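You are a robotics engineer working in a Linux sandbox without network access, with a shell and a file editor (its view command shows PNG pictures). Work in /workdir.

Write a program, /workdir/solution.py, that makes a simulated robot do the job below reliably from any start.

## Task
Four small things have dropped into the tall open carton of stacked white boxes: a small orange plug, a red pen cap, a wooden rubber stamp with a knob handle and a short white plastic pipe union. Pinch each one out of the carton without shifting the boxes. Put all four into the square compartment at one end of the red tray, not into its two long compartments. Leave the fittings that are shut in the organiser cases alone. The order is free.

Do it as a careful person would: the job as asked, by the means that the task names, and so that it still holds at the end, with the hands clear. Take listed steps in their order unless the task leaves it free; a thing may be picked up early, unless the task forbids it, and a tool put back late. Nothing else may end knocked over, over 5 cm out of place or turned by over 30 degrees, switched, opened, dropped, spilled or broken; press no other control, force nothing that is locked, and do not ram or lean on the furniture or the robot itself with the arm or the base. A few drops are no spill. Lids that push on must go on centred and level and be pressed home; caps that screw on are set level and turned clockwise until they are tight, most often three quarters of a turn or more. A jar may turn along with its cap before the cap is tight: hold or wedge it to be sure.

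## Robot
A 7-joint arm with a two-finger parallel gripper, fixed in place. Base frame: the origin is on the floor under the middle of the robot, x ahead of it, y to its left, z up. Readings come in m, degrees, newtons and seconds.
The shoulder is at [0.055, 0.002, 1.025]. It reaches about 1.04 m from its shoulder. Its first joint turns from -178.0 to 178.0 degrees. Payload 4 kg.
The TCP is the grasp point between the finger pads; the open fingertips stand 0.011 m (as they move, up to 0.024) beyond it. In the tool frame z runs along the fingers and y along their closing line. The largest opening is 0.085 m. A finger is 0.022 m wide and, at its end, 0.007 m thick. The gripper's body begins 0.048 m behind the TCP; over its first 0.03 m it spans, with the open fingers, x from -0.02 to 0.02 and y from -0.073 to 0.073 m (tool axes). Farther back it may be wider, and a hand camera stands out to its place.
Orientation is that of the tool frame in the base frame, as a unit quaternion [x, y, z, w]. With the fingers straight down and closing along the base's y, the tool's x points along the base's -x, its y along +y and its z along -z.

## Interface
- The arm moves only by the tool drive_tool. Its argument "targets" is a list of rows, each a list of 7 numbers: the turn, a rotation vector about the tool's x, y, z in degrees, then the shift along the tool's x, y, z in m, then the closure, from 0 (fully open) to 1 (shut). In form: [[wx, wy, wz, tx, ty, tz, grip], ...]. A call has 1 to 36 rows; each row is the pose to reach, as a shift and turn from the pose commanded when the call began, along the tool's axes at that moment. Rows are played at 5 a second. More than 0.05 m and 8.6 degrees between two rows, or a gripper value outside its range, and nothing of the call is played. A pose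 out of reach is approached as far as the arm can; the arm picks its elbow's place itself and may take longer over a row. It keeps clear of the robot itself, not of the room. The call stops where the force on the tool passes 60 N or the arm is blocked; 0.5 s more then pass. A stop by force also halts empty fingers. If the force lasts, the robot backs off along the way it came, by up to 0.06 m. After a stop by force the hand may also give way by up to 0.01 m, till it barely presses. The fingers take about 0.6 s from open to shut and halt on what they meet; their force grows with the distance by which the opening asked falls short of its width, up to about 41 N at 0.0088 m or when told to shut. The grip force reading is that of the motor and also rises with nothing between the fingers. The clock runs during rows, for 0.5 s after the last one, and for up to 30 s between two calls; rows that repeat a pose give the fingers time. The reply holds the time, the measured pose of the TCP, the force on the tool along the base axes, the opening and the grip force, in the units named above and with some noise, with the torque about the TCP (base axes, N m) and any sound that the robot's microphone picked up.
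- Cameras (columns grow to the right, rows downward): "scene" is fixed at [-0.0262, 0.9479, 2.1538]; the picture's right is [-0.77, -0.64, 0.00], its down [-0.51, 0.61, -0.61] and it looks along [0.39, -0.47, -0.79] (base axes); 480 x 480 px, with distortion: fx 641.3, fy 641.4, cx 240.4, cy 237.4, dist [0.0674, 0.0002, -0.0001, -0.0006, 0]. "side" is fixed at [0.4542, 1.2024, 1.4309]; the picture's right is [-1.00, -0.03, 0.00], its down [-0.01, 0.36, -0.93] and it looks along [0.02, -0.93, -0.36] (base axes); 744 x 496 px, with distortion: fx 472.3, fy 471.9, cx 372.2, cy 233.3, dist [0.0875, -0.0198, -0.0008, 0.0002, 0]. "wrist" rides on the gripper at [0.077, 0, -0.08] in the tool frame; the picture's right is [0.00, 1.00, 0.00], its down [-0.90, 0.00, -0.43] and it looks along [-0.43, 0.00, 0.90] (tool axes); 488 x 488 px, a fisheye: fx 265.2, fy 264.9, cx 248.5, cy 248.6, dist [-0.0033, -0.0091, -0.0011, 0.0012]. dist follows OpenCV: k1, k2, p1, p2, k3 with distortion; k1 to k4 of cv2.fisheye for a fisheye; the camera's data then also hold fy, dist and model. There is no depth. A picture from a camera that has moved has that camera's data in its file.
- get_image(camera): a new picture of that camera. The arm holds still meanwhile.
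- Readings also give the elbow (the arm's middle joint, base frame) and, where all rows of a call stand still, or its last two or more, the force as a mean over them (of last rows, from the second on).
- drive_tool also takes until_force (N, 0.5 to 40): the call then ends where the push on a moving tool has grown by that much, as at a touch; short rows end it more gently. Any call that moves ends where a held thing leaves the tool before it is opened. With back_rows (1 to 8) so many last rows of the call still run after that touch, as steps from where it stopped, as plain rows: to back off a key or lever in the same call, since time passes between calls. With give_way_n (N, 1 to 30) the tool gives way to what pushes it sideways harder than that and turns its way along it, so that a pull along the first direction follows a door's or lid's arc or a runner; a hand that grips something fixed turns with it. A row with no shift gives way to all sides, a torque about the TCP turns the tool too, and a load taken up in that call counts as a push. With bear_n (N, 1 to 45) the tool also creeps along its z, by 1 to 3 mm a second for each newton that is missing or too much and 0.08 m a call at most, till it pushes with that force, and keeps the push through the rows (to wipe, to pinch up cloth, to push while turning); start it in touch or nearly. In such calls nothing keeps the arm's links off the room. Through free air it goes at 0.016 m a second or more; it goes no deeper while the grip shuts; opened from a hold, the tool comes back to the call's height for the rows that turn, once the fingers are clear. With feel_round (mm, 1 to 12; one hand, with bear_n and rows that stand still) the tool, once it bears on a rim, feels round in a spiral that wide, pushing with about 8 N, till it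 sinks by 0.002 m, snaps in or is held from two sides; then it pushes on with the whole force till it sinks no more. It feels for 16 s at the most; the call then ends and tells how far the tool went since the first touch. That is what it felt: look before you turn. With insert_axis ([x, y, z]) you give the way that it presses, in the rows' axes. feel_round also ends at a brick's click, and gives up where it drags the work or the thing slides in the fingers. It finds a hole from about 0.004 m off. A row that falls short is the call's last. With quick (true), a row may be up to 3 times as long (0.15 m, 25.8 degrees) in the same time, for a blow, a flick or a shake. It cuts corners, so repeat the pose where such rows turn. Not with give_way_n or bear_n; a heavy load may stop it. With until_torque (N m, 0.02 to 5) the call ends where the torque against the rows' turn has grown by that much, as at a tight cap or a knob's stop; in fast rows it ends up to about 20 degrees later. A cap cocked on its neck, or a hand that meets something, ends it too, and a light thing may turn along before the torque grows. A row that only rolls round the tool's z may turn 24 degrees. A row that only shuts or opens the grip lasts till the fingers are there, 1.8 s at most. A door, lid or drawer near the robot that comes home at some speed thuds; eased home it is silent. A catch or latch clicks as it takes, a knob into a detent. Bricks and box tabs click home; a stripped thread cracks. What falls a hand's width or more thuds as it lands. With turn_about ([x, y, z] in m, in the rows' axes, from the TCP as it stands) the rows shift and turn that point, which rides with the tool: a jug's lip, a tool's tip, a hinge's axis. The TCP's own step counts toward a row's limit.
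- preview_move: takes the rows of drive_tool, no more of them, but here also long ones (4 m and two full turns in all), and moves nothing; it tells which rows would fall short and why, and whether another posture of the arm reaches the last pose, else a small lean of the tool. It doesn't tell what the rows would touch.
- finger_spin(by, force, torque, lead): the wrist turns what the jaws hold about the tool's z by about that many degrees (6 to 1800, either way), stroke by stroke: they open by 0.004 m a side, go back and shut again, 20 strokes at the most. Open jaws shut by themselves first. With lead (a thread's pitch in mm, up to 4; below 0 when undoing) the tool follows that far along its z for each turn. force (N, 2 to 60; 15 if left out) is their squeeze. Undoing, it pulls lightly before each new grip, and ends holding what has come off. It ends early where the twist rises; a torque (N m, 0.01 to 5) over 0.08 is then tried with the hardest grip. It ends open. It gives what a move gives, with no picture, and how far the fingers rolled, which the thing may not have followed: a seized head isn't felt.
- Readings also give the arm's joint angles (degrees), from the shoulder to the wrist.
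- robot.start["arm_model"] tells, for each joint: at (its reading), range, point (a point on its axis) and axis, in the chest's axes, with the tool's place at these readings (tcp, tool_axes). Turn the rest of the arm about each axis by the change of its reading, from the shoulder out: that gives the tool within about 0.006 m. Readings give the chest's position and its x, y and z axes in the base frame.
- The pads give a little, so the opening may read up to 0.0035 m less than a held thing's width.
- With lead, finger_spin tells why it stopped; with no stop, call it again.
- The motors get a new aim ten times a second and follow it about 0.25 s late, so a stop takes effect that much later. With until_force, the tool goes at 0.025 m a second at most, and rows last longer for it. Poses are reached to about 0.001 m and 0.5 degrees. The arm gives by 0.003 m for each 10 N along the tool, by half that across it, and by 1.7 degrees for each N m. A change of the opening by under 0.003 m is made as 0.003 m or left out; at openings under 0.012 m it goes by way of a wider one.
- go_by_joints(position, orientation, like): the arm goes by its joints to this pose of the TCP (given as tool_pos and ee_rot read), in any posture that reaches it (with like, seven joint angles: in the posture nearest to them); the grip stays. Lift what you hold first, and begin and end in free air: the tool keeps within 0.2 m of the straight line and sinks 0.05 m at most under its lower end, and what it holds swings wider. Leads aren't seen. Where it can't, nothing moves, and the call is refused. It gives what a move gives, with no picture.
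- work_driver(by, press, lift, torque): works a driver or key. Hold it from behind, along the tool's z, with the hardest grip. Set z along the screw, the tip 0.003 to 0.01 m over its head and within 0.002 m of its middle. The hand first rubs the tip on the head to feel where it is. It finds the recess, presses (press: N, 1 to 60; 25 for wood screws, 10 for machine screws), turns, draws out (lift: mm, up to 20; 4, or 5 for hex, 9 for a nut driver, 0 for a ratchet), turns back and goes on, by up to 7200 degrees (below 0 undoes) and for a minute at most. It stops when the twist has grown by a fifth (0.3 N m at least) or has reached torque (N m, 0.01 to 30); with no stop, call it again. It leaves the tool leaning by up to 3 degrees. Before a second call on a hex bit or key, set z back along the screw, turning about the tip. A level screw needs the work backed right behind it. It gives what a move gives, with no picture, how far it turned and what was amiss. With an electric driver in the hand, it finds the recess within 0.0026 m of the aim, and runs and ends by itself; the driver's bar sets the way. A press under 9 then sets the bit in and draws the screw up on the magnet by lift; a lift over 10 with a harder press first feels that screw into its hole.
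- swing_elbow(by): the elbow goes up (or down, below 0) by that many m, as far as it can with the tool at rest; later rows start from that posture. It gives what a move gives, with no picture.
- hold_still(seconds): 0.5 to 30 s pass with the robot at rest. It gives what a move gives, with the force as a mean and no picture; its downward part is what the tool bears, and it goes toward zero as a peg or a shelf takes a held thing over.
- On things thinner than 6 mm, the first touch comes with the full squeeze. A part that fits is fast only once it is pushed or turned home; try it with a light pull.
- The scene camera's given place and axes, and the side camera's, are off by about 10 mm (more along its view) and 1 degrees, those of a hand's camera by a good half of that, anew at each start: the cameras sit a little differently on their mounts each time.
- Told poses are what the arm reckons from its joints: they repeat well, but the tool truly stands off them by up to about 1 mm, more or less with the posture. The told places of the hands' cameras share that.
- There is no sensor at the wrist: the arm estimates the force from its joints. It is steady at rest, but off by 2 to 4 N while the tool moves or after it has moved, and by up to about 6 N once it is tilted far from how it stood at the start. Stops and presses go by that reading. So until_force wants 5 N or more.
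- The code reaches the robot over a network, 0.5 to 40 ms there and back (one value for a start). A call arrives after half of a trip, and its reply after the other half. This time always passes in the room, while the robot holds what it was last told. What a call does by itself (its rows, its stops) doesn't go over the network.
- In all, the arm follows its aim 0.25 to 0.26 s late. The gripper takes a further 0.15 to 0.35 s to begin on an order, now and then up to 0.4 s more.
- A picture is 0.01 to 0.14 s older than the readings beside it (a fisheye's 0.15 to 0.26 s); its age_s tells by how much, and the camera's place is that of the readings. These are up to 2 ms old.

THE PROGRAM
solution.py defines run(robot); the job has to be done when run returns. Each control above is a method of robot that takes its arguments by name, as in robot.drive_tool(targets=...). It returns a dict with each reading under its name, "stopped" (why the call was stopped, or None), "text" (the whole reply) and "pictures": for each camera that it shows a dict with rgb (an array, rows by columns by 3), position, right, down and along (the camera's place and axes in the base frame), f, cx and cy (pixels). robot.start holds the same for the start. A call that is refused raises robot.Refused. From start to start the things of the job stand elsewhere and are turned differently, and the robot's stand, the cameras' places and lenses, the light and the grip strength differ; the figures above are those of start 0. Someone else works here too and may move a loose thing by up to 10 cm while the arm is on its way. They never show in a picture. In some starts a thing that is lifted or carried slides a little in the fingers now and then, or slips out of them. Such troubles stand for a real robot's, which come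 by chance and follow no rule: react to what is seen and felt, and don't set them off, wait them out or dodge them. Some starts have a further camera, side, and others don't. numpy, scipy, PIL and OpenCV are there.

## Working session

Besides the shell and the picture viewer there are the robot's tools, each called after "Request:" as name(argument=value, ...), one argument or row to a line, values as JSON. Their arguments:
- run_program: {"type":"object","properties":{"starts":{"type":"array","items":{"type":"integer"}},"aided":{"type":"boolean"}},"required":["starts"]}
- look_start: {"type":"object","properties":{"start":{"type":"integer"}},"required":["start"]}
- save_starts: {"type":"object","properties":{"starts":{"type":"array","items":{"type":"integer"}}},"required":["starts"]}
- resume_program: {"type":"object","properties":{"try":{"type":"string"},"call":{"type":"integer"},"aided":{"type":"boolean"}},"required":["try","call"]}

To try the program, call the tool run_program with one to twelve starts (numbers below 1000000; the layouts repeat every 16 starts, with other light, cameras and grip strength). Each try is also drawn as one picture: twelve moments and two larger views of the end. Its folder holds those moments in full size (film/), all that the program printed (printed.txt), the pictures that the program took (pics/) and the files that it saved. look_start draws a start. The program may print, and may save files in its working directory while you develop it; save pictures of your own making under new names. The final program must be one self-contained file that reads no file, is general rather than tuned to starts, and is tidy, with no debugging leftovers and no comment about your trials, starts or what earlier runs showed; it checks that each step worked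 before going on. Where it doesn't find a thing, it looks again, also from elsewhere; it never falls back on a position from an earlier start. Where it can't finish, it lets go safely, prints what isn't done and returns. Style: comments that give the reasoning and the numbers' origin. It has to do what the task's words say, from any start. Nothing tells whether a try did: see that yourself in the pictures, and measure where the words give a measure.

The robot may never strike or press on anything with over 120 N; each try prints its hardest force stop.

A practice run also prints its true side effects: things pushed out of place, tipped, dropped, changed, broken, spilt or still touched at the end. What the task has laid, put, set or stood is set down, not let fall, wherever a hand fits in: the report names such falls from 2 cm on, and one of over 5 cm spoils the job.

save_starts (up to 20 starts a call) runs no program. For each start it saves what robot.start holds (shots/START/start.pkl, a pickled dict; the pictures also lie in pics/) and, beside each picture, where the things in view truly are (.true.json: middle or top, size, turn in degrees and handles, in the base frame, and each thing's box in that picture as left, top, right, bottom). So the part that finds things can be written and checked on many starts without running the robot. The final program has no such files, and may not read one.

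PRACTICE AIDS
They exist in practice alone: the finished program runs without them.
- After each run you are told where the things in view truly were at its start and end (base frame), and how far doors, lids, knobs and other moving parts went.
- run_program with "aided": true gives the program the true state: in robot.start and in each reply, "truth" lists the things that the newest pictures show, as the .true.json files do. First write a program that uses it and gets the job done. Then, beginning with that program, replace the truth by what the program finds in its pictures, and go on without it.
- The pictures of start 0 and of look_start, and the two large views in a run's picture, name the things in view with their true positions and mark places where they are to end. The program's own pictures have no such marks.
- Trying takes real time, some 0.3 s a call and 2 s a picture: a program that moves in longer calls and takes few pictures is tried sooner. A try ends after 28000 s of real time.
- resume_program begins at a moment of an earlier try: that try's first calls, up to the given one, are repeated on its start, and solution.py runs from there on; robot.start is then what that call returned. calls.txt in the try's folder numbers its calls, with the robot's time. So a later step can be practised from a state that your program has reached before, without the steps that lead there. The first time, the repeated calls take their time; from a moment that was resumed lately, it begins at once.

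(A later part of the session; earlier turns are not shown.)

```bash
cd /workdir; cat src/4_plan.py
```

```text
# --------------------------------------------------------------------------------------------------- planning

ENOUGH = 0.009          # clearance beyond this gains nothing: pose and model errors add up to some 3 mm
FLOOR_GAP = 0.0025      # of the fingertips over a floor
GRIP_DEPTH = 0.011      # by which a held spot should lie inside the fingertips: half a pad's width
PLAYS = (0.016, 0.01)   # by which the fingers open wider than a thing: less fits tighter spots, but needs a better aim
RELEASE_PLAY = 0.009    # by which they open to let it go
OVER_FLOOR = (0, 0.024, 0.04)   # the floor; just over the plug and the stamp's base; the most that may be left to fall
FAIR = -4               # the merit of a grasp and a set-down that each leave some 3 mm


@dataclass(frozen=True, eq=False)
class Load:
    """A thing in the fingers."""
    kind: Kind
    held: Frame             # its frame in the tool's
    width: float
    up: np.ndarray          # what was up where it rested, in its own axes

    @property
    def release(self):
        return min(round(self.width + RELEASE_PLAY, 3), FULL_OPENING)

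    @property
    def likeness(self):
        """Loads that agree in this allow the same set-downs."""
        axis = self.held.R[:, 0 if self.kind.base else 2]
        return self.width, *np.round(np.r_[self.held.R @ self.up * (20 if self.up[2] > 0.9 else 6), np.abs(axis) * 3,
                                           np.abs(self.kind.middle(self.held)) * 60])

    @cached_property
    def body(self):
        return self.held.out(self.kind.points)

    @cached_property
    def fingers(self):
        """The part of the hand that can get below the tray's rim."""
        hand = hand_points(self.release)
        return hand[hand[:, 2] > -0.118]

    @cached_property
    def rests(self):
        """The frames in which it may be let go over the origin of a floor, with the fingers above that floor."""
        kind, up, askew = self.kind, self.up, np.tan(15 * DEG)
        ups = [UP, -UP] if kind in (PLUG, UNION) else [UP]
        if up[2] < 0.9:
            # What doesn't stand may land 15 degrees askew and settle, which gives the hand more ways in.
            ups += [up + askew * side * self.held.R[axis] for axis, side in ((0, 0), (0, 1), (0, -1), (1, 1), (1, -1))]
        elif kind is PLUG:
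            # So may the plug, which tips over only at 60 degrees.
            ups.append(UP - askew * np.append(unit(self.held.R[2, :2]), 0))
        axes = [Rotation.align_vectors([UP], [u])[0].as_matrix() for u in ups if (self.held.R @ unit(u))[2] < -0.55]
        frames = [Frame(np.array([*(-R[:2, 2] * kind.height / 2), -(kind.points @ R[2]).min()]), R) for R in axes]
        return [frame for frame in frames if (frame @ self.held.inverse).out(self.fingers)[:, 2].min() > 0.001]


@dataclass(frozen=True, eq=False)
class Move:
    """A tool pose at a thing, with its clearance and its merit."""
    tool: Frame
    room: float
    merit: float


@dataclass(frozen=True, eq=False)
class Grasp(Move):
    load: Load
    aim: np.ndarray
    span: float             # of the thing between the pads, before they turn it into line
    opening: float
    away: np.ndarray = None     # the step from here to where the hand is clear of the thing and what is round it


def tightness(room):
    """The cost of a clearance: 1 at 4 mm, and e times as much for each 3 mm less."""
    return np.exp((0.004 - room) / 0.003)


def best_first(bounds, exact, most):
    """Yield (index, value) by falling exact(index), which is worked out only where its bound asks for it."""
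    known = {}
    for index in np.argsort(-bounds)[:most]:
        while known and max(known.values()) >= bounds[index]:
            top = max(known, key=known.get)
            yield top, known.pop(top)
        value = exact(index)
        if value > -np.inf:
            known[index] = value
    yield from sorted(known.items(), key=lambda item: -item[1])


class Planner:
    def __init__(self, arm, world):
        self.arm, self.world = arm, world
        self.searches = 0       # so that a search that is made again tries other aims

    def leg(self, start, goal, step=0.012):
        """Poses along a straight line, leaning outward where the reach asks for it; None if that doesn't do."""
        (lean0, twist0), (lean1, twist1) = self.arm.lean_and_twist(start), self.arm.lean_and_twist(goal)
        swing = np.linalg.norm(lean1 - lean0) + abs(twist1 - twist0)
        share = np.linspace(0, 1, int(max(np.linalg.norm(goal.p - start.p) / step, swing / (3 * DEG))) + 2)[1:, None]
        poses = self.arm.within_reach(start.p + share * (goal.p - start.p), lean0 + share * (lean1 - lean0),
                                      twist0 + share[:, 0] * (twist1 - twist0))
        if poses is None:
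            return None
        axes = np.concatenate([start.R[None], poses.R])
        jumps = Rotation.from_matrix(np.swapaxes(axes[:-1], 1, 2) @ axes[1:]).magnitude()
        return poses if jumps.max() < 7 * DEG else None

    def room_along(self, poses, points, solids, far):
        """Clearance of the hand, what it holds, and the forearm (a 50 mm tube, with 15 mm for the elbow's drift)."""
        _, elbow, wrist = self.arm.posture(poses)
        forearm = wrist[:, None] + np.linspace(0.1, 1, 10)[:, None] * (elbow - wrist)[:, None]
        return min(clearance(solids, poses, points, far).min(), distance_to(solids, forearm, far + 0.065).min() - 0.065)

    def route(self, start, goal, points, solids):
        """Clear legs from start to goal for the hand and its load (points)."""
        with suppress(NoWay):
            return self.plain_route(start, goal, points, solids)
        out, back = self.escape(start, points, solids), self.escape(goal, points, solids)[::-1]
        return [*map(self.leg, out, out[1:]), *self.plain_route(out[-1], back[0], points, solids),
                *map(self.leg, back, back[1:])]

    def escape(self, end, points, solids):
        """Poses from a hemmed-in one, as under a flap, to one from where the hand can go straight up.

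        They are found by a random tree over place, lean and twist, with a turn counted by how far it moves the hand.
        """
        need = np.clip(self.room_along(stacked([end]), points, solids, ENOUGH) - 0.001, 0.001, 0.006)

        def clear(leg):
            return leg is not None and self.room_along(leg, points, solids, ENOUGH) >= need

        def free(pose):
            return clear(self.way_out(pose, max(self.world.carton.p[2] + 0.05 - pose.p[2], 0) * UP))

        if free(end):
            return [end]
        levers = np.array([1, 1, 1, 0.15, 0.15, 0.05])
        states, paths = [np.hstack([end.p, *self.arm.lean_and_twist(end)]) * levers], [[end]]
        for target in states[0] + np.random.default_rng(self.searches).normal([0, 0, 0.05, 0, 0, 0], 0.07, (1500, 6)):
            nearest = np.linalg.norm(states - target, axis=1).argmin()
            state = states[nearest] + 0.025 * unit(target - states[nearest])
            p, lean, twist = np.split(state / levers, [3, 5])
            leg = self.leg(paths[nearest][-1], Frame(p, hand_axes(lean, twist[0])))
            if clear(leg) and self.leg(leg[-1], paths[nearest][-1]) is not None:
                states.append(state)
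                paths.append(paths[nearest] + [leg[-1]])
                if free(leg[-1]):
                    return paths[-1]
        raise NoWay("no clear way for the hand")

    def plain_route(self, start, goal, points, solids):
        """Legs from start to goal: straight if that is clear, else up, across and down, stepping aside if need be."""
        ends = self.room_along(stacked([start, goal]), points, solids, 0.025)
        top = max(start.p[2], goal.p[2])
        asides = [np.zeros(3)] + [np.append(r * bearing(a), rise) for r, rise, a in
                                  grid([0.02, 0.04, 0.08], [0, 0.04, 0.08], np.arange(12) * 30 * DEG)]
        checked = {}

        def clear_leg(a, b, need):
            key = (a.p.tobytes(), a.R.tobytes(), b.p.tobytes(), b.R.tobytes())
            if key not in checked:
                poses = self.leg(a, b)
                checked[key] = poses, -1 if poses is None else self.room_along(poses, points, solids, 0.025)
            return checked[key][0] if checked[key][1] >= need else None

        def way_up(end, z, need, downward):
            for x, y, knee in end.p + asides:
                corners = self.arm.within_reach(np.array([[x, y, knee], [x, y, z]]), *self.arm.lean_and_twist(end))
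                if corners is None or knee > z:
                    continue
                pairs = [(b, a) if downward else (a, b) for a, b in ((end, corners[0]), (corners[0], corners[1]))
                         if np.linalg.norm(a.p - b.p) > 0.002]
                if all(clear_leg(a, b, need) for a, b in pairs):
                    return [clear_leg(a, b, need) for a, b in (pairs[::-1] if downward else pairs)], corners[1]
            return None, None

        for wish in (0.02, 0.012, 0.006):
            need = np.clip(ends - 0.001, 0.001, wish)
            straight = clear_leg(start, goal, need)
            if straight is not None:
                return [straight]
            for z in np.arange(top, max(top, self.world.carton.p[2] + 0.2) + 0.01, 0.025):
                rise, first = way_up(start, z, need, False)
                fall, last = way_up(goal, z, need, True)
                across = None if rise is None or fall is None else clear_leg(first, last, need)
                if across is not None:
                    return rise + [across] + fall
        raise NoWay("no clear way for the hand")

    def vantages(self, target, count, height, spread, points):
        """Poses at one height that show a target from sides as different as can be, in a short order."""
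        arm, world = self.arm, self.world
        x, y, roll = grid(*[np.linspace(-spread, spread, 11)] * 2, np.array([-35, 0, 35]) * DEG).T
        p = np.c_[target[0] + x, target[1] + y, np.full(len(x), height)]
        twist, toward = arm.azimuth(p) + roll, -np.c_[x, y]
        # The camera looks back at the fingers by 25 degrees, and the target belongs a little over the picture's middle.
        lean = 0.7 * unit(toward) * np.arctan2(np.hypot(x, y), height + 0.1 - target[2])[:, None]
        tools, good = arm.leaned(p, lean + 18 * DEG * bearing(twist), twist)
        eyes = tools.out([CAMERA_ON_TOOL])[:, 0]
        sight = np.einsum("nji,nj->ni", tools.R, unit(target - eyes))
        backward, sideways = np.arctan2(-sight[:, 0], sight[:, 2]), np.arcsin(sight[:, 1])
        good &= (backward > -8 * DEG) & (backward < 36 * DEG) & (np.abs(sideways) < 30 * DEG)
        good &= np.hypot(x, y) <= spread
        # With the wrist right over the shoulder, the first joint would have to whirl round.
        good &= np.linalg.norm((arm.posture(tools)[2] - arm.shoulder)[:, :2], axis=1) > 0.1
        good &= ~hidden([solid.shrunk(0.002) for solid in world.fixtures() if solid.distance(target) > 0], target, eyes)
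        # Of the room little is known, so the hand stays over the ground between the robot, the carton and the tray.
        corners = grid([-1, 1], [-1, 1], [0])
        ground = ConvexHull(np.vstack([world.carton.out(corners * [*CARTON_HALF, 0])[:, :2],
                                       world.tray.out(corners * [*np.add(TRAY_HALF, 0.1), 0])[:, :2],
                                       arm.shoulder[:2] + 0.3 * bearing(np.arange(12) * 30 * DEG)])).equations
        good &= (tools.out(points[::20])[..., :2] @ ground[:, :2].T + ground[:, 2]).max((1, 2)) < 0
        good[good] = clearance(world.obstacles(), tools[good], points, 0.03) > 0.025
        if not good.any():
            return []
        tools, traits = tools[good], np.c_[unit(eyes - target), 0.15 * roll][good]
        chosen = [np.linalg.norm(traits[:, :2], axis=1).argmin()]
        while len(chosen) < min(count, len(tools)):
            chosen.append(cKDTree(traits[chosen]).query(traits)[0].argmax())
        order = [arm.tool]
        while chosen:
            order.append(tools[chosen.pop(np.linalg.norm(tools.p[chosen] - order[-1].p, axis=1).argmin())])
        return order[1:]

    def way_out(self, tool, step):
        """The straight way from a pose at a thing; None if the arm can't follow it."""
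        return self.leg(tool, Frame(tool.p + step, tool.R), step=0.008)

    def lift(self, tool, points, away):
        """The way out for the hand and its load, slanted a little if that draws them off what stands beside them."""
        solids, ways = self.world.obstacles(), []
        for slant in [np.zeros(2)] + [r * bearing(a) for r in (0.1, 0.25) for a in np.arange(8) * np.pi / 4]:
            way = self.way_out(tool, away + away[2] * np.append(slant, 0))
            if way is not None:
                ways.append((tightness(clearance(solids, way, points, ENOUGH)).mean() + 0.2 * np.hypot(*slant), way))
        if not ways:
            raise NoWay("the arm can't lift from here")
        return min(ways, key=lambda item: item[0])[1]

    def pinches(self, kind, hold, aims, slack):
        """The tool poses that take a thing by one hold, its frames in them, their costs, and their aims.

        An aim is a row of: the fingers' lean and its bearing, their twist from shutting square to the faces that they
        meet, and how far the held spot lies off the pads' middle and inside their tips. Aims that can't work drop out.
        """
        thing, (lean, heading, twist, aside, inside) = self.world.things[kind], aims.T
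        axis, spot = thing.R[:, 2], thing.out([[hold.x, 0, hold.z]])[0]
        fingers = swung(lean[:, None] * bearing(heading)) @ -UP
        line = np.cross(fingers, UP if abs(axis[2]) > 0.98 else axis) if hold.along is None else thing.R[:, hold.along]
        across = unit(np.cross(line, fingers))
        axes = np.stack([across, np.cross(fingers, across), fingers], -1) @ yawed(twist)
        closing = axes[..., 1]
        if hold.along is None:
            square = unit(closing - np.outer(closing @ axis, axis))
        else:
            square = unit(np.outer(closing @ line, line))
        skew = np.arccos(np.clip((closing * square).sum(1), -1, 1))
        offset = aside[:, None] * axes[..., 0] - (tip_depth(hold.width) - inside)[:, None] * fingers
        # To spare the floor (or the plug's flange) the hand is raised, as long as 3 mm of the pads still hold.
        floor = thing.out(kind.points)[:, 2].min() + (0.0025 if kind is PLUG and axis[2] > 0.9 else 0)
        tips = grid([-0.011, 0.011], np.array([-1, 1]) * (hold.width / 2 + 0.014), [tip_depth(hold.width - 0.003)])
        raised = np.maximum(floor + FLOOR_GAP - Frame(spot + offset, axes).out(tips)[..., 2].min(1), 0)
        offset += raised[:, None] * UP
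        tools, off_middle = Frame(spot + offset, axes), np.abs((offset * axes[..., 0]).sum(1))
        usable = (self.arm.reaches(tools, spare=3) & (skew < slack) & (np.abs(closing[:, 2]) < 0.6)
                  & (inside + raised * fingers[:, 2] > 0.003) & (off_middle < 0.0085))
        behind = hand_points(FULL_OPENING)[hand_points(FULL_OPENING)[:, 2] < -0.06]
        usable[usable] = tools[usable].out(behind[::3])[..., 2].min(1) > floor + 0.01
        # A pinch that is askew turns the thing into line. No wider part of the thing may come between the pads.
        squared = Frame(spot, turn(unit(np.cross(closing, square)) * skew[:, None])) @ Frame(offset, axes)
        pad = box_points([-0.011, hold.width / 2 + 0.001, -0.015], [0.011, hold.width / 2 + 0.002, tips[0, 2]], 0.0025)
        pads = np.vstack([pad, pad * [1, -1, 1]])
        usable[usable] = clearance(kind.solids, thing.inverse @ squared[usable], pads, 0.002) > 0
        # Better a hand that stands straight, with its last joint near the middle and its camera on the upper side.
        costs = (hold.cost + 0.3 * lean + 0.05 * np.abs(self.arm.posture(tools)[0][:, 6]) + 2 * skew
                 + 0.5 * np.maximum(-axes[:, 2, 0], 0) + 50 * (raised + off_middle + np.abs(inside - GRIP_DEPTH)))
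        return tools[usable], squared[usable].inverse @ thing, costs[usable], aims[usable]

    def choices(self, kind, hold, aims, slack, sieves):
        """Grasps for the aims and each play of the fingers, best first, with a rough clearance that may be below 0.

        Each sieve tries every so-manyth of the hand's points, and passes on the best so many poses.
        """
        thing, solids, found = self.world.things[kind], self.world.obstacles(but=kind), []
        tools, held, costs, aims = self.pinches(kind, hold, aims, slack)
        x, y, z = np.moveaxis((tools.inverse @ thing).out(kind.points), -1, 0)
        between = (np.abs(x) < 0.012) & (z < tip_depth(hold.width))
        spans = np.maximum(np.ceil((np.abs(y) * between).max(1, initial=0) * 1000 - 0.5) / 500, hold.width)
        for span, play in itertools.product(np.unique(spans[spans < FULL_OPENING - 0.004]), PLAYS):
            opening, picks = min(span + play, FULL_OPENING), np.flatnonzero(spans == span)
            for every, most in sieves:
                gaps = distance_to(solids, tools[picks].out(hand_points(opening)[::every]), ENOUGH)
                # Among poses that collide, those are better that do so at fewer points.
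                totals = costs[picks] + tightness(np.maximum(gaps.min(1), 0)) + (gaps < 0.001).sum(1) * every / 5
                best = np.argsort(totals)[:most]
                picks, totals, rooms = picks[best], totals[best], gaps.min(1)[best]
            found += [Grasp(tools[i], room, -total - tightness((opening - span) / 2),
                            Load(kind, held[i], hold.width, thing.R[2]), aims[i], span, opening)
                      for i, room, total in zip(picks, rooms, totals)]
        return sorted(found, key=lambda grasp: -grasp.merit)

    def loose_choices(self, kind, hold):
        """For a thing that is hemmed in: aims at random, and then ever closer round the best of them."""
        low, high = np.array([[0, -np.pi, -np.pi, -0.008, 0.005], [62 * DEG, np.pi, np.pi, 0.008, 0.014]])
        random, sieves = np.random.default_rng(self.searches), ((41, 300), (5, 40), (1, 40))
        found = self.choices(kind, hold, random.uniform(low, high, (20000, 5)), kind.slack, sieves)
        for spread in (1, 0.7, 0.5, 0.3) if found else ():
            aims = np.repeat([grasp.aim for grasp in found[:20]], 40, 0)
            aims += random.normal(0, spread, aims.shape) * [5 * DEG, 12 * DEG, 10 * DEG, 0.003, 0.002]
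            aims[:, [0, 3, 4]] = np.clip(aims, low, high)[:, [0, 3, 4]]
            found = sorted(found + self.choices(kind, hold, aims, kind.slack, sieves), key=lambda grasp: -grasp.merit)
        return found

    def grasps(self, kind, loose=False):
        """The clear grasps of a thing, best first. As a rule they are square and in the middle of the pads."""
        thing, solids, choices = self.world.things[kind], self.world.obstacles(but=kind), []
        own = [solid.within(thing) for solid in kind.solids]
        aims = grid(np.r_[0.5, 7, 13:53:3] * DEG, self.arm.azimuth(thing.p) + np.arange(36) * 10 * DEG, [0, np.pi], [0],
                    [GRIP_DEPTH])
        for hold in kind.holds:
            found = (self.loose_choices(kind, hold) if loose
                     else self.choices(kind, hold, aims, 12 * DEG, ((41, 1000), (5, 1000))))
            choices += [grasp for grasp in found if grasp.room > 0.001]

        def merit(index):
            grasp = choices[index]
            away, room = self.way_in(grasp.tool, hand_points(grasp.opening), self.clear_height(kind), solids, own)
            choices[index] = replace(grasp, room=room, away=away,
                                     merit=grasp.merit + tightness(grasp.room) - tightness(room))
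            return -np.inf if away is None else choices[index].merit

        return (choices[index] for index, _ in best_first(np.array([grasp.merit for grasp in choices]), merit, 600))

    def way_in(self, tool, hand, height, solids, own):
        """The step back from a pose at a thing (own) up to a height, or None; and the room along it.

        The hand comes straight down if it can, or along its fingers, or else as slanted as it must, as under a flap.
        """
        def rooms(poses, points):
            return clearance(solids, poses, points, ENOUGH) * (clearance(own, poses, points, 0.002) > 0.0005)

        slants = [np.append(r * bearing(a), 1) for r, a in grid([0.3, 0.6, 1, 2], np.arange(12) * 30 * DEG)]
        steps = (height - tool.p[2]) * np.vstack([UP, tool.R[:, 2] / tool.R[2, 2], *slants])
        best, there = (None, 0.001), rooms(stacked([tool]), hand)[0]
        rough = np.full(len(steps), 0.6 * there)
        for tried in (slice(0, 1), slice(1, None)):
            for share in (0.1, 0.25, 0.5, 0.75, 1):
                left = np.arange(len(steps))[tried][rough[tried] > 0.001]
                poses = Frame(tool.p + share * steps[left], np.tile(tool.R, (len(left), 1, 1)))
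                rough[left] = np.minimum(rough[left], rooms(poses, hand[::5]))
            for index in np.arange(len(steps))[tried][np.argsort(-rough[tried], kind="stable")[:4]]:
                way = self.way_out(tool, steps[index]) if rough[index] > best[1] else None
                if way is not None and rooms(way, hand).min() > 0:
                    room = min(there, self.room_along(way, hand, solids, ENOUGH))
                    best = max(best, (steps[index], room), key=lambda item: item[1])
            if best[1] > 0.6 * there:
                break
        return best

    def clear_height(self, kind):
        """Where the TCP has the fingertips clear of a thing and of the rim round it."""
        thing = self.world.things[kind]
        top = thing.out(kind.points)[:, 2].max()
        for rim, half in ((self.world.carton, CARTON_HALF), (self.world.tray, TRAY_HALF)):
            if (np.abs(rim.into(thing.p)[:2]) < np.array(half) + 0.03).all() and thing.p[2] > rim.p[2] - 0.1:
                top = max(top, rim.p[2])
        return top + 0.045

    def places(self, load, spacing, over=0.0):
        """The tool poses that put a load on (or over) the square compartment's floor, and a rough clearance each."""
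        tray, kind = self.world.tray, load.kind
        x, y, yaw = grid(*[np.arange(low + 0.012, high - 0.011, spacing) for low, high in zip(SQUARE_LOW, SQUARE_HIGH)],
                         np.arange(0, 2 * np.pi, spacing * 2000 * DEG)).T
        on_floor, found = tray @ Frame(np.c_[x, y, np.full(len(x), TRAY_FLOOR + over)], yawed(yaw)), [self.arm.tool]
        for rest in load.rests:
            tools = on_floor @ rest @ load.held.inverse
            tools = tools[self.arm.reaches(tools, spare=3)]
            found.append(tools[clearance(self.tray_limits(kind), tools, load.body[::9], 0.002) > 0.001])
        tools = stacked(found)[1:]
        tools = tools[clearance(self.tray_solids(kind), tools, load.fingers[::23], 0.002) > 0.001]
        room = np.minimum(clearance(self.tray_limits(kind), tools, load.body[::3], ENOUGH),
                          clearance(self.tray_solids(kind), tools, load.fingers[::5], ENOUGH))
        return tools[room > 0.001], room[room > 0.001]

    def tray_solids(self, kind):
        return [solid for solid in self.world.obstacles(but=kind) if solid.distance(self.world.tray.p) < 0.45]

    def tray_limits(self, kind):
        """For a thing, the gap in the cross divider counts as a wall, so that none juts into a long compartment."""
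        return self.tray_solids(kind) + [
            block([0, -TRAY_HALF[1], TRAY_FLOOR], [SQUARE_LOW[0], TRAY_HALF[1], DIVIDER_TOP]).within(self.world.tray)]

    def reserve(self, loads):
        """Share out the compartment among loads that come in this order; returns the space that the later ones need.

        Each load in turn moves to its best place while the others stand, from a few different beginnings.
        """
        options = [self.places(load, 0.0075) for load in loads if len(loads) > 1]
        if not options or not all(len(tools) for tools, room in options):
            return np.zeros((0, 3))
        shapes = [np.vstack([load.body[::2], load.fingers[::3]]) for load in loads]

        @lru_cache(maxsize=None)
        def crowding(mover, other, pick):
            tools, fixed = options[mover][0], options[other][0][pick]
            first = loads[min(mover, other)]
            later = (fixed @ first.held).inverse @ tools if mover > other else (tools @ first.held).inverse @ fixed
            return tightness(clearance(first.kind.solids, later, shapes[max(mover, other)], 2 * ENOUGH))

        def cost(mover, picks, others):
            return tightness(options[mover][1]) + sum(crowding(mover, other, picks[other]) for other in others)

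        random, everyone, results = np.random.default_rng(0), range(len(loads)), []
        for _ in range(3 * len(loads)):
            picks = [random.integers(len(tools)) for tools, room in options]
            for mover in np.tile(random.permutation(len(loads)), 3):
                picks[mover] = cost(mover, picks, [i for i in everyone if i != mover]).argmin()
            results.append((sum(cost(i, picks, range(i))[picks[i]] for i in everyone), picks))
        picks = min(results)[1]
        return np.vstack([options[i][0][picks[i]].out(shapes[i]) for i in everyone[1:]])

    def set_down(self, load, reserved):
        """The best pose in which to let go of a load: on the floor if it can be, or else on top of what lies there."""
        for over in OVER_FLOOR:
            move = self.best_place(load, reserved, over)
            if move:
                return replace(move, merit=move.merit - 200 * over)
        raise Trouble(f"no room for the {load.kind.name}")

    def best_place(self, load, reserved, over):
        """The best of the places at one level, keeping clear of the reserved points as well; or None."""
        tools, rough = self.places(load, 0.005, over)
        solids, limits, hand = self.tray_solids(load.kind), self.tray_limits(load.kind), hand_points(load.release)
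        # A lying thing may roll, so standing straight is preferred; so is a last joint near its middle.
        things = tools @ load.held
        extra = 0.03 * np.abs(self.arm.posture(tools)[0][:, 6]) + 0.3 * (np.abs(things.R[:, 2, 2]) < 0.99)
        if len(reserved):
            extra += np.minimum(tightness(clearance(load.kind.solids, things.inverse, reserved, 2 * ENOUGH)), 4)
        rooms = {}

        def merit(index):
            rooms[index] = min(clearance(solids, tools[index:index + 1], hand, ENOUGH)[0],
                               clearance(limits, tools[index:index + 1], load.body, ENOUGH)[0])
            return -tightness(rooms[index]) - extra[index] if rooms[index] > 0 else -np.inf

        laden = np.vstack([hand, load.body])
        for index, value in itertools.islice(best_first(-tightness(rough) - extra, merit, 1000), 40):
            way = self.way_out(tools[index], (TRAY_HEIGHT + 0.02) * UP)
            if way is not None and self.room_along(way, laden, solids, ENOUGH) > rooms[index] - 0.0015:
                return Move(tools[index], rooms[index], value)
        return None

    def pick(self, kind, later):
        """The best grasp that also lets the hand into the compartment, and the space to keep for the later kinds."""
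        coming = [grasp.load for other in later for grasp in itertools.islice(self.grasps(other), 1)]
        best, total, reserved = None, -np.inf, None
        self.searches += 1
        for loose in (False, True):
            tried = set()
            for grasp in self.grasps(kind, loose):
                if len(tried) >= (10 if total > FAIR else 20) or total > grasp.merit - 0.6:
                    break
                if grasp.load.likeness in tried:
                    continue
                tried.add(grasp.load.likeness)
                reserved = self.reserve([grasp.load] + coming) if reserved is None else reserved
                try:
                    merit = grasp.merit + self.set_down(grasp.load, reserved).merit
                except Trouble:
                    continue
                if merit > total:
                    best, total = grasp, merit
            if total > FAIR:
                break
        if best is None:
            raise Trouble(f"no clear grasp for the {kind.name}" if reserved is None else f"no room for the {kind.name}")
        return best, reserved
```

```bash
cd /workdir; cat src/7_job.py
```

```text
# ------------------------------------------------------------------------------------------------------ the job

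# The first views, taken before anything is known: bearing off the tray's, radius, height over the shoulder, lean, roll.
# They stay close to the robot and a hand's width over anything that the arm could reach into from above.
SWEEP = ((0, 0.36, 0.355, 42, 0), (20, 0.35, 0.38, 52, 0), (40, 0.35, 0.355, 44, 30), (12, 0.42, 0.36, 42, 45),
         (-12, 0.42, 0.36, 42, -45), (-40, 0.35, 0.355, 44, -30), (-20, 0.35, 0.38, 52, 0))
SQUEEZE = 0.009         # asking for this much less than a thing's width gives the full grip
LOW = 0.14              # over the bench; what is higher than that shows well in the survey
ROUNDS = 6              # tries for each thing


class Slipped(Trouble):
    """The thing has left the fingers."""


class Missing(Trouble):
    """A search of the whole bench didn't turn up the thing. That counts as three tries."""


class Bumped(Exception):
    """The arm has met something where the models have free air, so they can't be trusted any further."""


class Job:
    def __init__(self, robot):
        self.robot, self.arm, self.world = robot, Arm(robot), World()
        self.planner = Planner(self.arm, self.world)
        self.mount = level_frame([0, 0, 0])
        self.load = None        # what the fingers hold
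        self.grasp = None       # how and where they took it
        self.last_seen = {}     # Kind: where to begin looking for it once it is missing

    # ---------------------------------------------------------------------------------------------- moving

    @property
    def body(self):
        hand = hand_points(round(self.arm.opening, 3))
        return hand if self.load is None else np.vstack([hand, self.load.body])

    def obstacles(self, but=None):
        """What may hide a thing: the world's obstacles, the floors (less their error) and what is in the fingers."""
        held = [solid.within(self.arm.tool @ self.load.held) for solid in self.load.kind.solids] if self.load else []
        return self.world.obstacles(but) + [floor.shrunk(0.004) for floor in self.world.floors()] + held

    def check_load(self):
        """Empty fingers shut on to the opening asked, 9 mm under the thing's width."""
        if self.load and self.arm.opening < self.load.width - 0.6 * SQUEEZE:
            load, self.load = self.load, None
            self.last_seen[load.kind] = load.kind.middle(self.arm.tool @ load.held)
            raise Slipped(f"the {load.kind.name} slipped")

    def travel(self, poses, **how):
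        """Follow poses; False if something stopped the arm."""
        if poses is None:
            raise NoWay("out of the arm's reach")
        return self.arrived(self.arm.travel(poses, **how))

    def arrived(self, whole_way):
        if self.load and "left the tool" in self.arm.halt:
            self.arm.rest(1.0)
        self.check_load()
        return whole_way

    def back_off(self, step):
        self.travel(self.planner.way_out(self.arm.tool, step))

    def crossed(self, whole_way):
        """Check a move through free air, where nothing should touch the arm."""
        halt = self.arm.halt
        if "force" in halt:
            self.arm.retreat()
            raise Bumped(f"the arm was {halt}")
        return self.arrived(whole_way)

    def cross(self, leg, settle):
        """Follow a leg of a route. Low beside the tray less is known, so there the hand feels its way."""
        points = self.world.tray.into(leg.out(self.body[::5]))
        if (np.abs(points[points[..., 2] < LOW - TRAY_HEIGHT, :2]) < TRAY_HALF).all():
            return self.crossed(self.arm.travel(leg, settle=settle))
        # The force reading is off by up to 6 N as the hand tilts.
        whole_way = self.travel(leg, settle=settle, until_force=10)
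        if "force" in self.arm.halt:
            self.arrived(self.arm.retreat())
            raise NoWay("the hand touched something on its way")
        return whole_way

    def swing(self, goal, solids):
        """Go by the joints if that way is clear, and so near the straight line that the arm will keep to it."""
        start, way = self.arm.tool, self.arm.way_by_joints(goal)
        aside = np.linalg.norm(way.p - np.linspace(start.p, goal.p, len(way)), axis=1).max()
        if (aside < 0.15 and way.p[:, 2].min() > min(start.p[2], goal.p[2]) - 0.04
                and self.planner.room_along(way, self.body, solids, 0.03) > 0.024):
            with suppress(self.robot.Refused):
                return self.crossed(self.arm.go_by_joints(goal))
        return False

    def go(self, goal):
        """Go to a pose in free air by a clear route."""
        arm, solids = self.arm, self.world.obstacles() + self.world.floors()
        for _ in range(4):
            if clearance(solids, stacked([arm.tool]), self.body, 0.01)[0] > 0.001:
                break
            self.travel(self.planner.lift(arm.tool, self.body, 0.02 * UP))
        for _ in range(3):
            if arm.may_drift(goal) and self.swing(goal, solids):
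                return
            legs = self.planner.route(arm.tool, goal, self.body, solids)
            if all(self.cross(leg, settle=3 * (leg is legs[-1])) for leg in legs):
                arm.raise_elbow()
                self.check_load()
                return
            # A row has fallen short, as the elbow has drifted. That is set right here, or else a little higher up.
            higher = arm.within_reach(arm.tool.p + np.outer([0, 0.04, 0.08], UP), *arm.lean_and_twist(arm.tool))
            if not any(self.swing(pose, solids) for pose in higher or ()):
                arm.raise_elbow()
        raise NoWay("the arm falls short of its pose")

    def go_off(self, tool, step):
        """Go to a step away from a pose."""
        way = self.planner.way_out(tool, step)
        if way is None:
            raise NoWay("out of the arm's reach")
        self.go(way[-1])

    # --------------------------------------------------------------------------------------------- looking

    def look(self):
        picture = self.robot.get_image(camera="wrist")["pictures"]["wrist"]
        return View(picture, self.arm.tool, self.arm.opening, self.mount)

    def tour(self, target, count, height, spread):
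        """Pictures of a target from several sides; from higher up if there is no room at that height."""
        views, body = [], self.body if self.load else hand_points(FULL_OPENING)
        for higher in (0, 0.07, 0.14):
            for tool in self.planner.vantages(target, count - len(views), height + higher, spread, body):
                with suppress(NoWay):
                    self.go(tool)
                    self.open_hand()
                    views.append(self.look())
            if len(views) >= count:
                break
        return views

    def recalibrate(self, views):
        self.mount, points = calibrate(views)
        for view in views:
            view.remount(self.mount)
        return points

    def tray_bearing(self):
        """From the scene camera, for a bench about as high as the shoulder. It only has to be good to 15 degrees."""
        picture = self.robot.get_image(camera="scene")["pictures"]["scene"]
        (column, row), area = largest_red_patch(picture["rgb"])
        ray = np.array([column - picture["cx"], row - picture["cy"], picture["f"]]) @ [
            picture["right"], picture["down"], picture["along"]]
        if area < 500 or ray[2] >= 0:
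            return 0.0
        drop = self.arm.shoulder[2] - 0.1 - picture["position"][2]
        return self.arm.azimuth(picture["position"] + ray * drop / ray[2])

    def survey(self):
        """Find what stands on the bench, turning further to each side if the first views don't show it."""
        ahead = self.tray_bearing()
        for aside in (0, -30, 30, -70, 70):
            try:
                return self.inspect(self.sweep(ahead + aside * DEG))
            except (Trouble, self.robot.Refused) as trouble:
                print(f"{trouble}; looking from elsewhere")
        raise Trouble("the tray and the carton weren't both found")

    def sweep(self, ahead):
        """Find the tray and the carton roughly, from high up."""
        arm, world, level, views = self.arm, self.world, self.arm.shoulder[2], []
        # Straight up first, then in toward the robot and leaning, as the arm can't hold the hand high and upright.
        self.crossed(arm.glide(replace(arm.tool, p=np.maximum(arm.tool.p, [-1, -1, level + 0.215])), settle=0))
        twist = np.clip(arm.state["joint angles"][6], -90, 90) * DEG
        self.crossed(arm.glide(arm.polar(arm.azimuth(arm.tool.p), 0.34, level + 0.325, 35 * DEG, twist), settle=0))
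        for off, radius, z, lean, roll in SWEEP:
            with suppress(self.robot.Refused):
                self.crossed(arm.go_by_joints(arm.polar(ahead + off * DEG, radius, level + z, lean * DEG, roll * DEG)))
                views.append(self.look())
        self.recalibrate(views)
        world.tray = find_tray(views, level + np.arange(-0.25, 0.1, 0.005))
        # Other cartons may stand about, but not with their middles in the arm's reach.
        world.carton = find_carton(views, world.tray, arm.shoulder, 0.9)
        return views

    def inspect(self, sweep):
        """Measure the carton, what is in it and the tray from close by, before the hand goes anywhere low."""
        world = self.world
        # Till they are measured, the flaps count as well out and the boxes as 9 cm higher than the rim.
        world.flaps, world.fill, world.things = [45 * DEG] * 4, world.carton.p[2], {}
        world.boxes = [block([*np.negative(CARTON_HALF), 0], [*CARTON_HALF, 0.09]).within(world.carton)]
        height = world.carton.p[2] + 0.16
        carton_views = self.tour(world.carton.p, 12, height, 0.28)
        if len(carton_views) < 6:
            raise Trouble("the hand can't get over the carton")
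        tray_views = self.tour(world.square, 5, height - 0.05, 0.22)
        views = sweep + carton_views + tray_views
        points = self.recalibrate(views)
        world.tray = find_tray(sweep + tray_views, world.tray.p[2] + np.arange(-0.04, 0.04, 0.004))
        carton = find_carton(carton_views, world.tray, world.carton.p, 0.1)
        world.carton = refine(CARTON_OUTLINE, carton, carton_views, [], UPRIGHT, (1.4, 1))
        world.flaps = find_flaps(views, world.carton)
        edges = carton_edges(carton_views + sweep, world.carton)
        world.fill, world.boxes = world.carton.p[2] + find_fill(edges), []
        # The things' own edges mustn't count as boxes, so they are found first; the rest may stand on the boxes.
        self.find(KINDS, carton_views, world.carton.p, 0.26)
        world.boxes = find_boxes(edges, carton_views + sweep, world)
        self.find([kind for kind in KINDS if kind not in world.things], carton_views, world.carton.p, 0.26)
        if not world.things:
            raise Trouble("none of the things is in this carton")
        world.clutter = find_clutter(points, world, self.arm.shoulder)

    def find(self, kinds, views, middle, reach):
        for kind in kinds if views else ():
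            frame, fit = find_thing(kind, self.world.spots(middle, reach), views, self.obstacles(but=kind))
            if fit > SURE:
                self.world.things[kind] = frame

    def review(self, views, middle, target=None):
        """Check the things near a middle that the views should show; the target is measured anew in any case."""
        world = self.world
        for kind, before in list(world.things.items()):
            solids, place = self.obstacles(but=kind), kind.middle(before)
            if not views or np.linalg.norm((place - middle)[:2]) > 0.2 or not well_in_view(kind, before, views, solids):
                continue
            frame, fit = settle(kind, before, views, solids)
            if fit < SURE:
                # Either it shows badly, or it has been moved, which is by 10 cm at most.
                other, other_fit = find_thing(kind, world.spots(place, 0.12), views, solids)
                if other_fit > max(SURE, fit + 0.12):
                    frame = other
                elif fit < 0.2:
                    self.lose(kind)
                    continue
            # One view is good to 3 mm, which is no better than what is known of a thing that hasn't moved.
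            if kind is target or len(views) > 2 or kind.shift(before, frame) > 0.005:
                world.things[kind] = frame

    def lose(self, kind):
        self.last_seen[kind] = kind.middle(self.world.things.pop(kind))

    def look_round(self, middle, reach):
        """Look at a place from four sides, check what is known there, and find what is missing."""
        world = self.world
        in_carton = (np.abs(world.carton.into(middle)[:2]) < CARTON_HALF).all()
        rim, height = (world.carton.p[2], 0.14) if in_carton else (world.tray.p[2], 0.18)
        views = self.tour(np.append(middle[:2], rim - 0.02), 4, rim + height, 0.16)
        self.review(views, middle)
        self.find([kind for kind in KINDS if kind not in world.things and not (self.load and self.load.kind is kind)],
                  views, middle, reach)

    def hunt(self, kind):
        """Look for a missing thing: where it was last, then in the tray, in the carton and on the bench round them."""
        world = self.world
        places = [(world.tray.out([[x, 0, 0]])[0], 0.2) for x in (0.1, -0.1)]
        places += [(world.carton.out([[0, y, 0]])[0], 0.2) for y in (-0.1, 0.1)]
        places += [(world.tray.out([[x, y, 0]])[0], 0.25) for x in (0.15, -0.15) for y in (0.2, -0.2)]
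        if kind in self.last_seen:
            places.append((self.last_seen[kind], 0.2))
            places.sort(key=lambda place: np.linalg.norm((place[0] - self.last_seen[kind])[:2]) + (place[1] > 0.2))
        for middle, reach in places:
            self.look_round(middle, reach)
            if kind in world.things:
                return
        raise Missing(f"the {kind.name} wasn't found")

    def review_tray(self, view):
        """The tray is loose too. What stands in it moves with it."""
        world, solids = self.world, self.obstacles()
        solids = [solid for solid in solids if solid.frame.p[2] + solid.half[2] > world.tray.p[2] + 0.002]
        tray, fit = best_fit(TRAY_OUTLINE, [world.tray], [view], solids, ON_FLOOR)
        if fit < TRAY_SURE:
            views = [view] + self.tour(world.tray.p, 3, world.tray.p[2] + 0.25, 0.16)
            tray = find_tray(views, world.tray.p[2:])
        corners = np.c_[grid(*zip(SQUARE_LOW, SQUARE_HIGH)), np.zeros(4)]
        if np.linalg.norm(tray.out(corners) - world.tray.out(corners), axis=1).max() > 0.005:
            for kind, frame in world.things.items():
                if (np.abs(world.tray.into(kind.middle(frame))[:2]) < TRAY_HALF).all():
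                    world.things[kind] = tray @ world.tray.inverse @ frame
            world.tray = tray

    # ------------------------------------------------------------------------------------------- handling

    def close_in(self, kind, later):
        """Bring the open fingers round a thing, looking over it and again down there, for it may be moved meanwhile."""
        arm, planner, things = self.arm, self.planner, self.world.things

        def all_stays(within):
            before = dict(things)
            self.review([self.look()], before[kind].p, kind)
            return all(other in things and other.shift(was, things[other]) < within for other, was in before.items())

        for _ in range(4):
            if kind not in things:
                raise Trouble(f"the {kind.name} has gone from its place")
            grasp, reserved = planner.pick(kind, [other for other in later if other in things])
            offset = grasp.tool.p - kind.middle(things[kind])
            if arm.opening > grasp.opening:
                arm.set_fingers(grasp.opening)
            self.go_off(grasp.tool, grasp.away)
            if abs(arm.opening - grasp.opening) > 0.002:
                arm.set_fingers(grasp.opening)
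            if not all_stays(0.004):
                continue
            goal = Frame(kind.middle(things[kind]) + offset, grasp.tool.R)
            # A touch in the last 3 mm is the fingertips' on the floor.
            self.travel(planner.leg(arm.tool, goal, 0.008), until_force=8)
            if np.linalg.norm(arm.tool.p - goal.p) > 0.003:
                self.back_off(grasp.tool.p + grasp.away - arm.tool.p)
                self.lose(kind)
                raise Trouble(f"the hand was stopped on its way down to the {kind.name}")
            if all_stays(0.005):
                return grasp, reserved
            self.back_off(grasp.away)
        raise Trouble(f"the {kind.name} doesn't stay put")

    def pinch(self, kind, grasp):
        """Shut the fingers, tell from their opening how they hold the thing, and lift it out."""
        arm, load = self.arm, grasp.load
        as_seen = arm.tool.inverse @ self.world.things[kind]
        self.lose(kind)
        arm.set_fingers(load.width - SQUEEZE)
        # The pads give by up to 3.5 mm, and the cap's clip adds 3 mm.
        if not load.width - 0.5 * SQUEEZE < arm.opening < grasp.span + 0.005:
            arm.set_fingers(grasp.opening)
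            self.back_off(grasp.away)
            raise Trouble(f"the fingers didn't shut on the {kind.name}")
        if arm.opening > load.width + 0.005:
            load = replace(load, held=as_seen)
        self.load, self.grasp = load, replace(grasp, tool=arm.tool)
        if not self.travel(self.planner.lift(arm.tool, self.body, grasp.away), settle=0):
            raise Trouble(f"the {kind.name} caught on something")

    def lower(self, place, away=UP):
        """Lower the load till it touches, at last by 1 mm a row; False if something stops it well short of that."""
        arm, near = self.arm, Frame(place.p + 0.012 * unit(away), place.R)
        self.travel(self.planner.leg(arm.tool, near, 0.008), until_force=10, settle=0)
        if arm.tool.p[2] > near.p[2] + 0.003:
            return False
        # The force reading wanders by nearly as much as a touch adds, so an early stop has to come twice to count.
        for _ in range(2):
            self.arrived(arm.glide(Frame(place.p - 0.01 * UP, place.R), step=0.001, until_force=5, settle=0))
            if arm.tool.p[2] < place.p[2] + 0.004:
                break
        return True

    def release(self, away):
        load, opening = self.load, max(self.load.release, self.arm.opening + 0.008)
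        self.load, self.world.things[load.kind] = None, resting(load.kind, self.arm.tool @ load.held)
        self.arm.set_fingers(opening)
        self.back_off(away)

    def deliver(self, reserved):
        """Carry the load over the compartment, see that all is still as it was, and set it down."""
        world, kind, over_rim = self.world, self.load.kind, (TRAY_HEIGHT + 0.02) * UP
        place, blocked = self.planner.set_down(self.load, reserved).tool, np.zeros((0, 3))
        for _ in range(3):
            self.go_off(place, over_rim + 0.03 * UP)
            view, known = self.look(), len(world.things)
            self.review_tray(view)
            self.review([view], world.square)
            if len(world.things) < known:
                self.look_round(world.square, 0.2)
            place = self.planner.set_down(self.load, reserved).tool
            self.go_off(place, over_rim)
            if self.lower(place):
                self.release(over_rim)
                self.review([self.look()], world.square)
                return
            # What is in the way may be too deep in the shade to be found, so another place is tried in any case.
            reserved = blocked = np.vstack([blocked, place.out(self.load.body)])
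            self.back_off(place.p + over_rim - self.arm.tool.p)
            self.look_round(world.square, 0.2)
        raise Trouble(f"the {kind.name} doesn't go down into the compartment")

    def put_back(self):
        """The place that a load came from is known to bear it and to have room for the hand."""
        self.go_off(self.grasp.tool, self.grasp.away)
        self.lower(self.grasp.tool, self.grasp.away)
        self.release(self.grasp.away)

    def transfer(self, kind, later, again):
        if again and kind in self.world.things:
            self.look_round(kind.middle(self.world.things[kind]), 0.2)
        if kind not in self.world.things:
            self.hunt(kind)
        if not self.world.in_square(kind):
            grasp, reserved = self.close_in(kind, later)
            self.pinch(kind, grasp)
            self.deliver(reserved)

    def recover(self):
        """After a trouble: an empty hand, clear of the tray, and time for what has fallen to come to rest."""
        with suppress(Slipped):
            if self.load:
                self.put_back()
        self.arm.rest(1.5)
        inside = (np.abs(self.world.tray.into(self.arm.tool.p)[:2]) < TRAY_HALF).all()
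        if inside and self.arm.tool.p[2] < self.world.tray.p[2] + 0.03:
            self.back_off((self.world.tray.p[2] + 0.05 - self.arm.tool.p[2]) * UP)

    def let_go(self):
        """On giving up: a load goes back where it came from, or failing that gently onto what is under it."""
        with suppress(Trouble, Bumped, self.robot.Refused):
            if self.load:
                self.put_back()
        with suppress(Trouble, self.robot.Refused):
            if self.load:
                height = self.arm.tool.p[2] - self.world.bench
                if not self.travel(self.planner.way_out(self.arm.tool, -height * UP), until_force=6):
                    self.release(0.1 * UP)

    def open_hand(self):
        """Open fingers hide least of a picture."""
        near = clearance(self.world.obstacles(), stacked([self.arm.tool]), hand_points(FULL_OPENING), 0.02)[0] < 0.01
        if self.load is None and self.arm.opening < FULL_OPENING - 0.005 and not near:
            self.arm.set_fingers(FULL_OPENING)

    def undone(self):
        return [kind for kind in KINDS if not self.world.in_square(kind)]

    def work(self):
        """Each thing gets its turns. The job is done only when a last look says so."""
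        self.survey()
        things, tries, checked = self.world.things, dict.fromkeys(KINDS, 0), False
        while True:
            waiting = [kind for kind in self.undone() if tries[kind] < ROUNDS]
            if not waiting and checked:
                return
            checked = not waiting
            try:
                if waiting:
                    # A missing thing comes first, as it may lie in the way of the others; a stubborn one comes last.
                    kind = min(waiting, key=lambda kind: (tries[kind] // 3, kind in things))
                    tries[kind] += 1
                    self.transfer(kind, [other for other in waiting if other is not kind], tries[kind] > 1)
                else:
                    self.review(self.tour(self.world.square, 3, self.world.tray.p[2] + 0.16, 0.1), self.world.square)
            except (Trouble, self.robot.Refused) as trouble:
                print(f"{trouble}; looking again")
                self.recover()
                if isinstance(trouble, Missing):
                    tries[kind] += 2


def run(robot):
    job = Job(robot)
    try:
        job.work()
    except (Trouble, Bumped, robot.Refused) as trouble:
        print(f"Giving up: {trouble}")
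        job.let_go()
    left = job.undone()
    print("Not seen in the square compartment: " + ", ".join(kind.name for kind in left) if left
          else "All four things are in the square compartment.")
```

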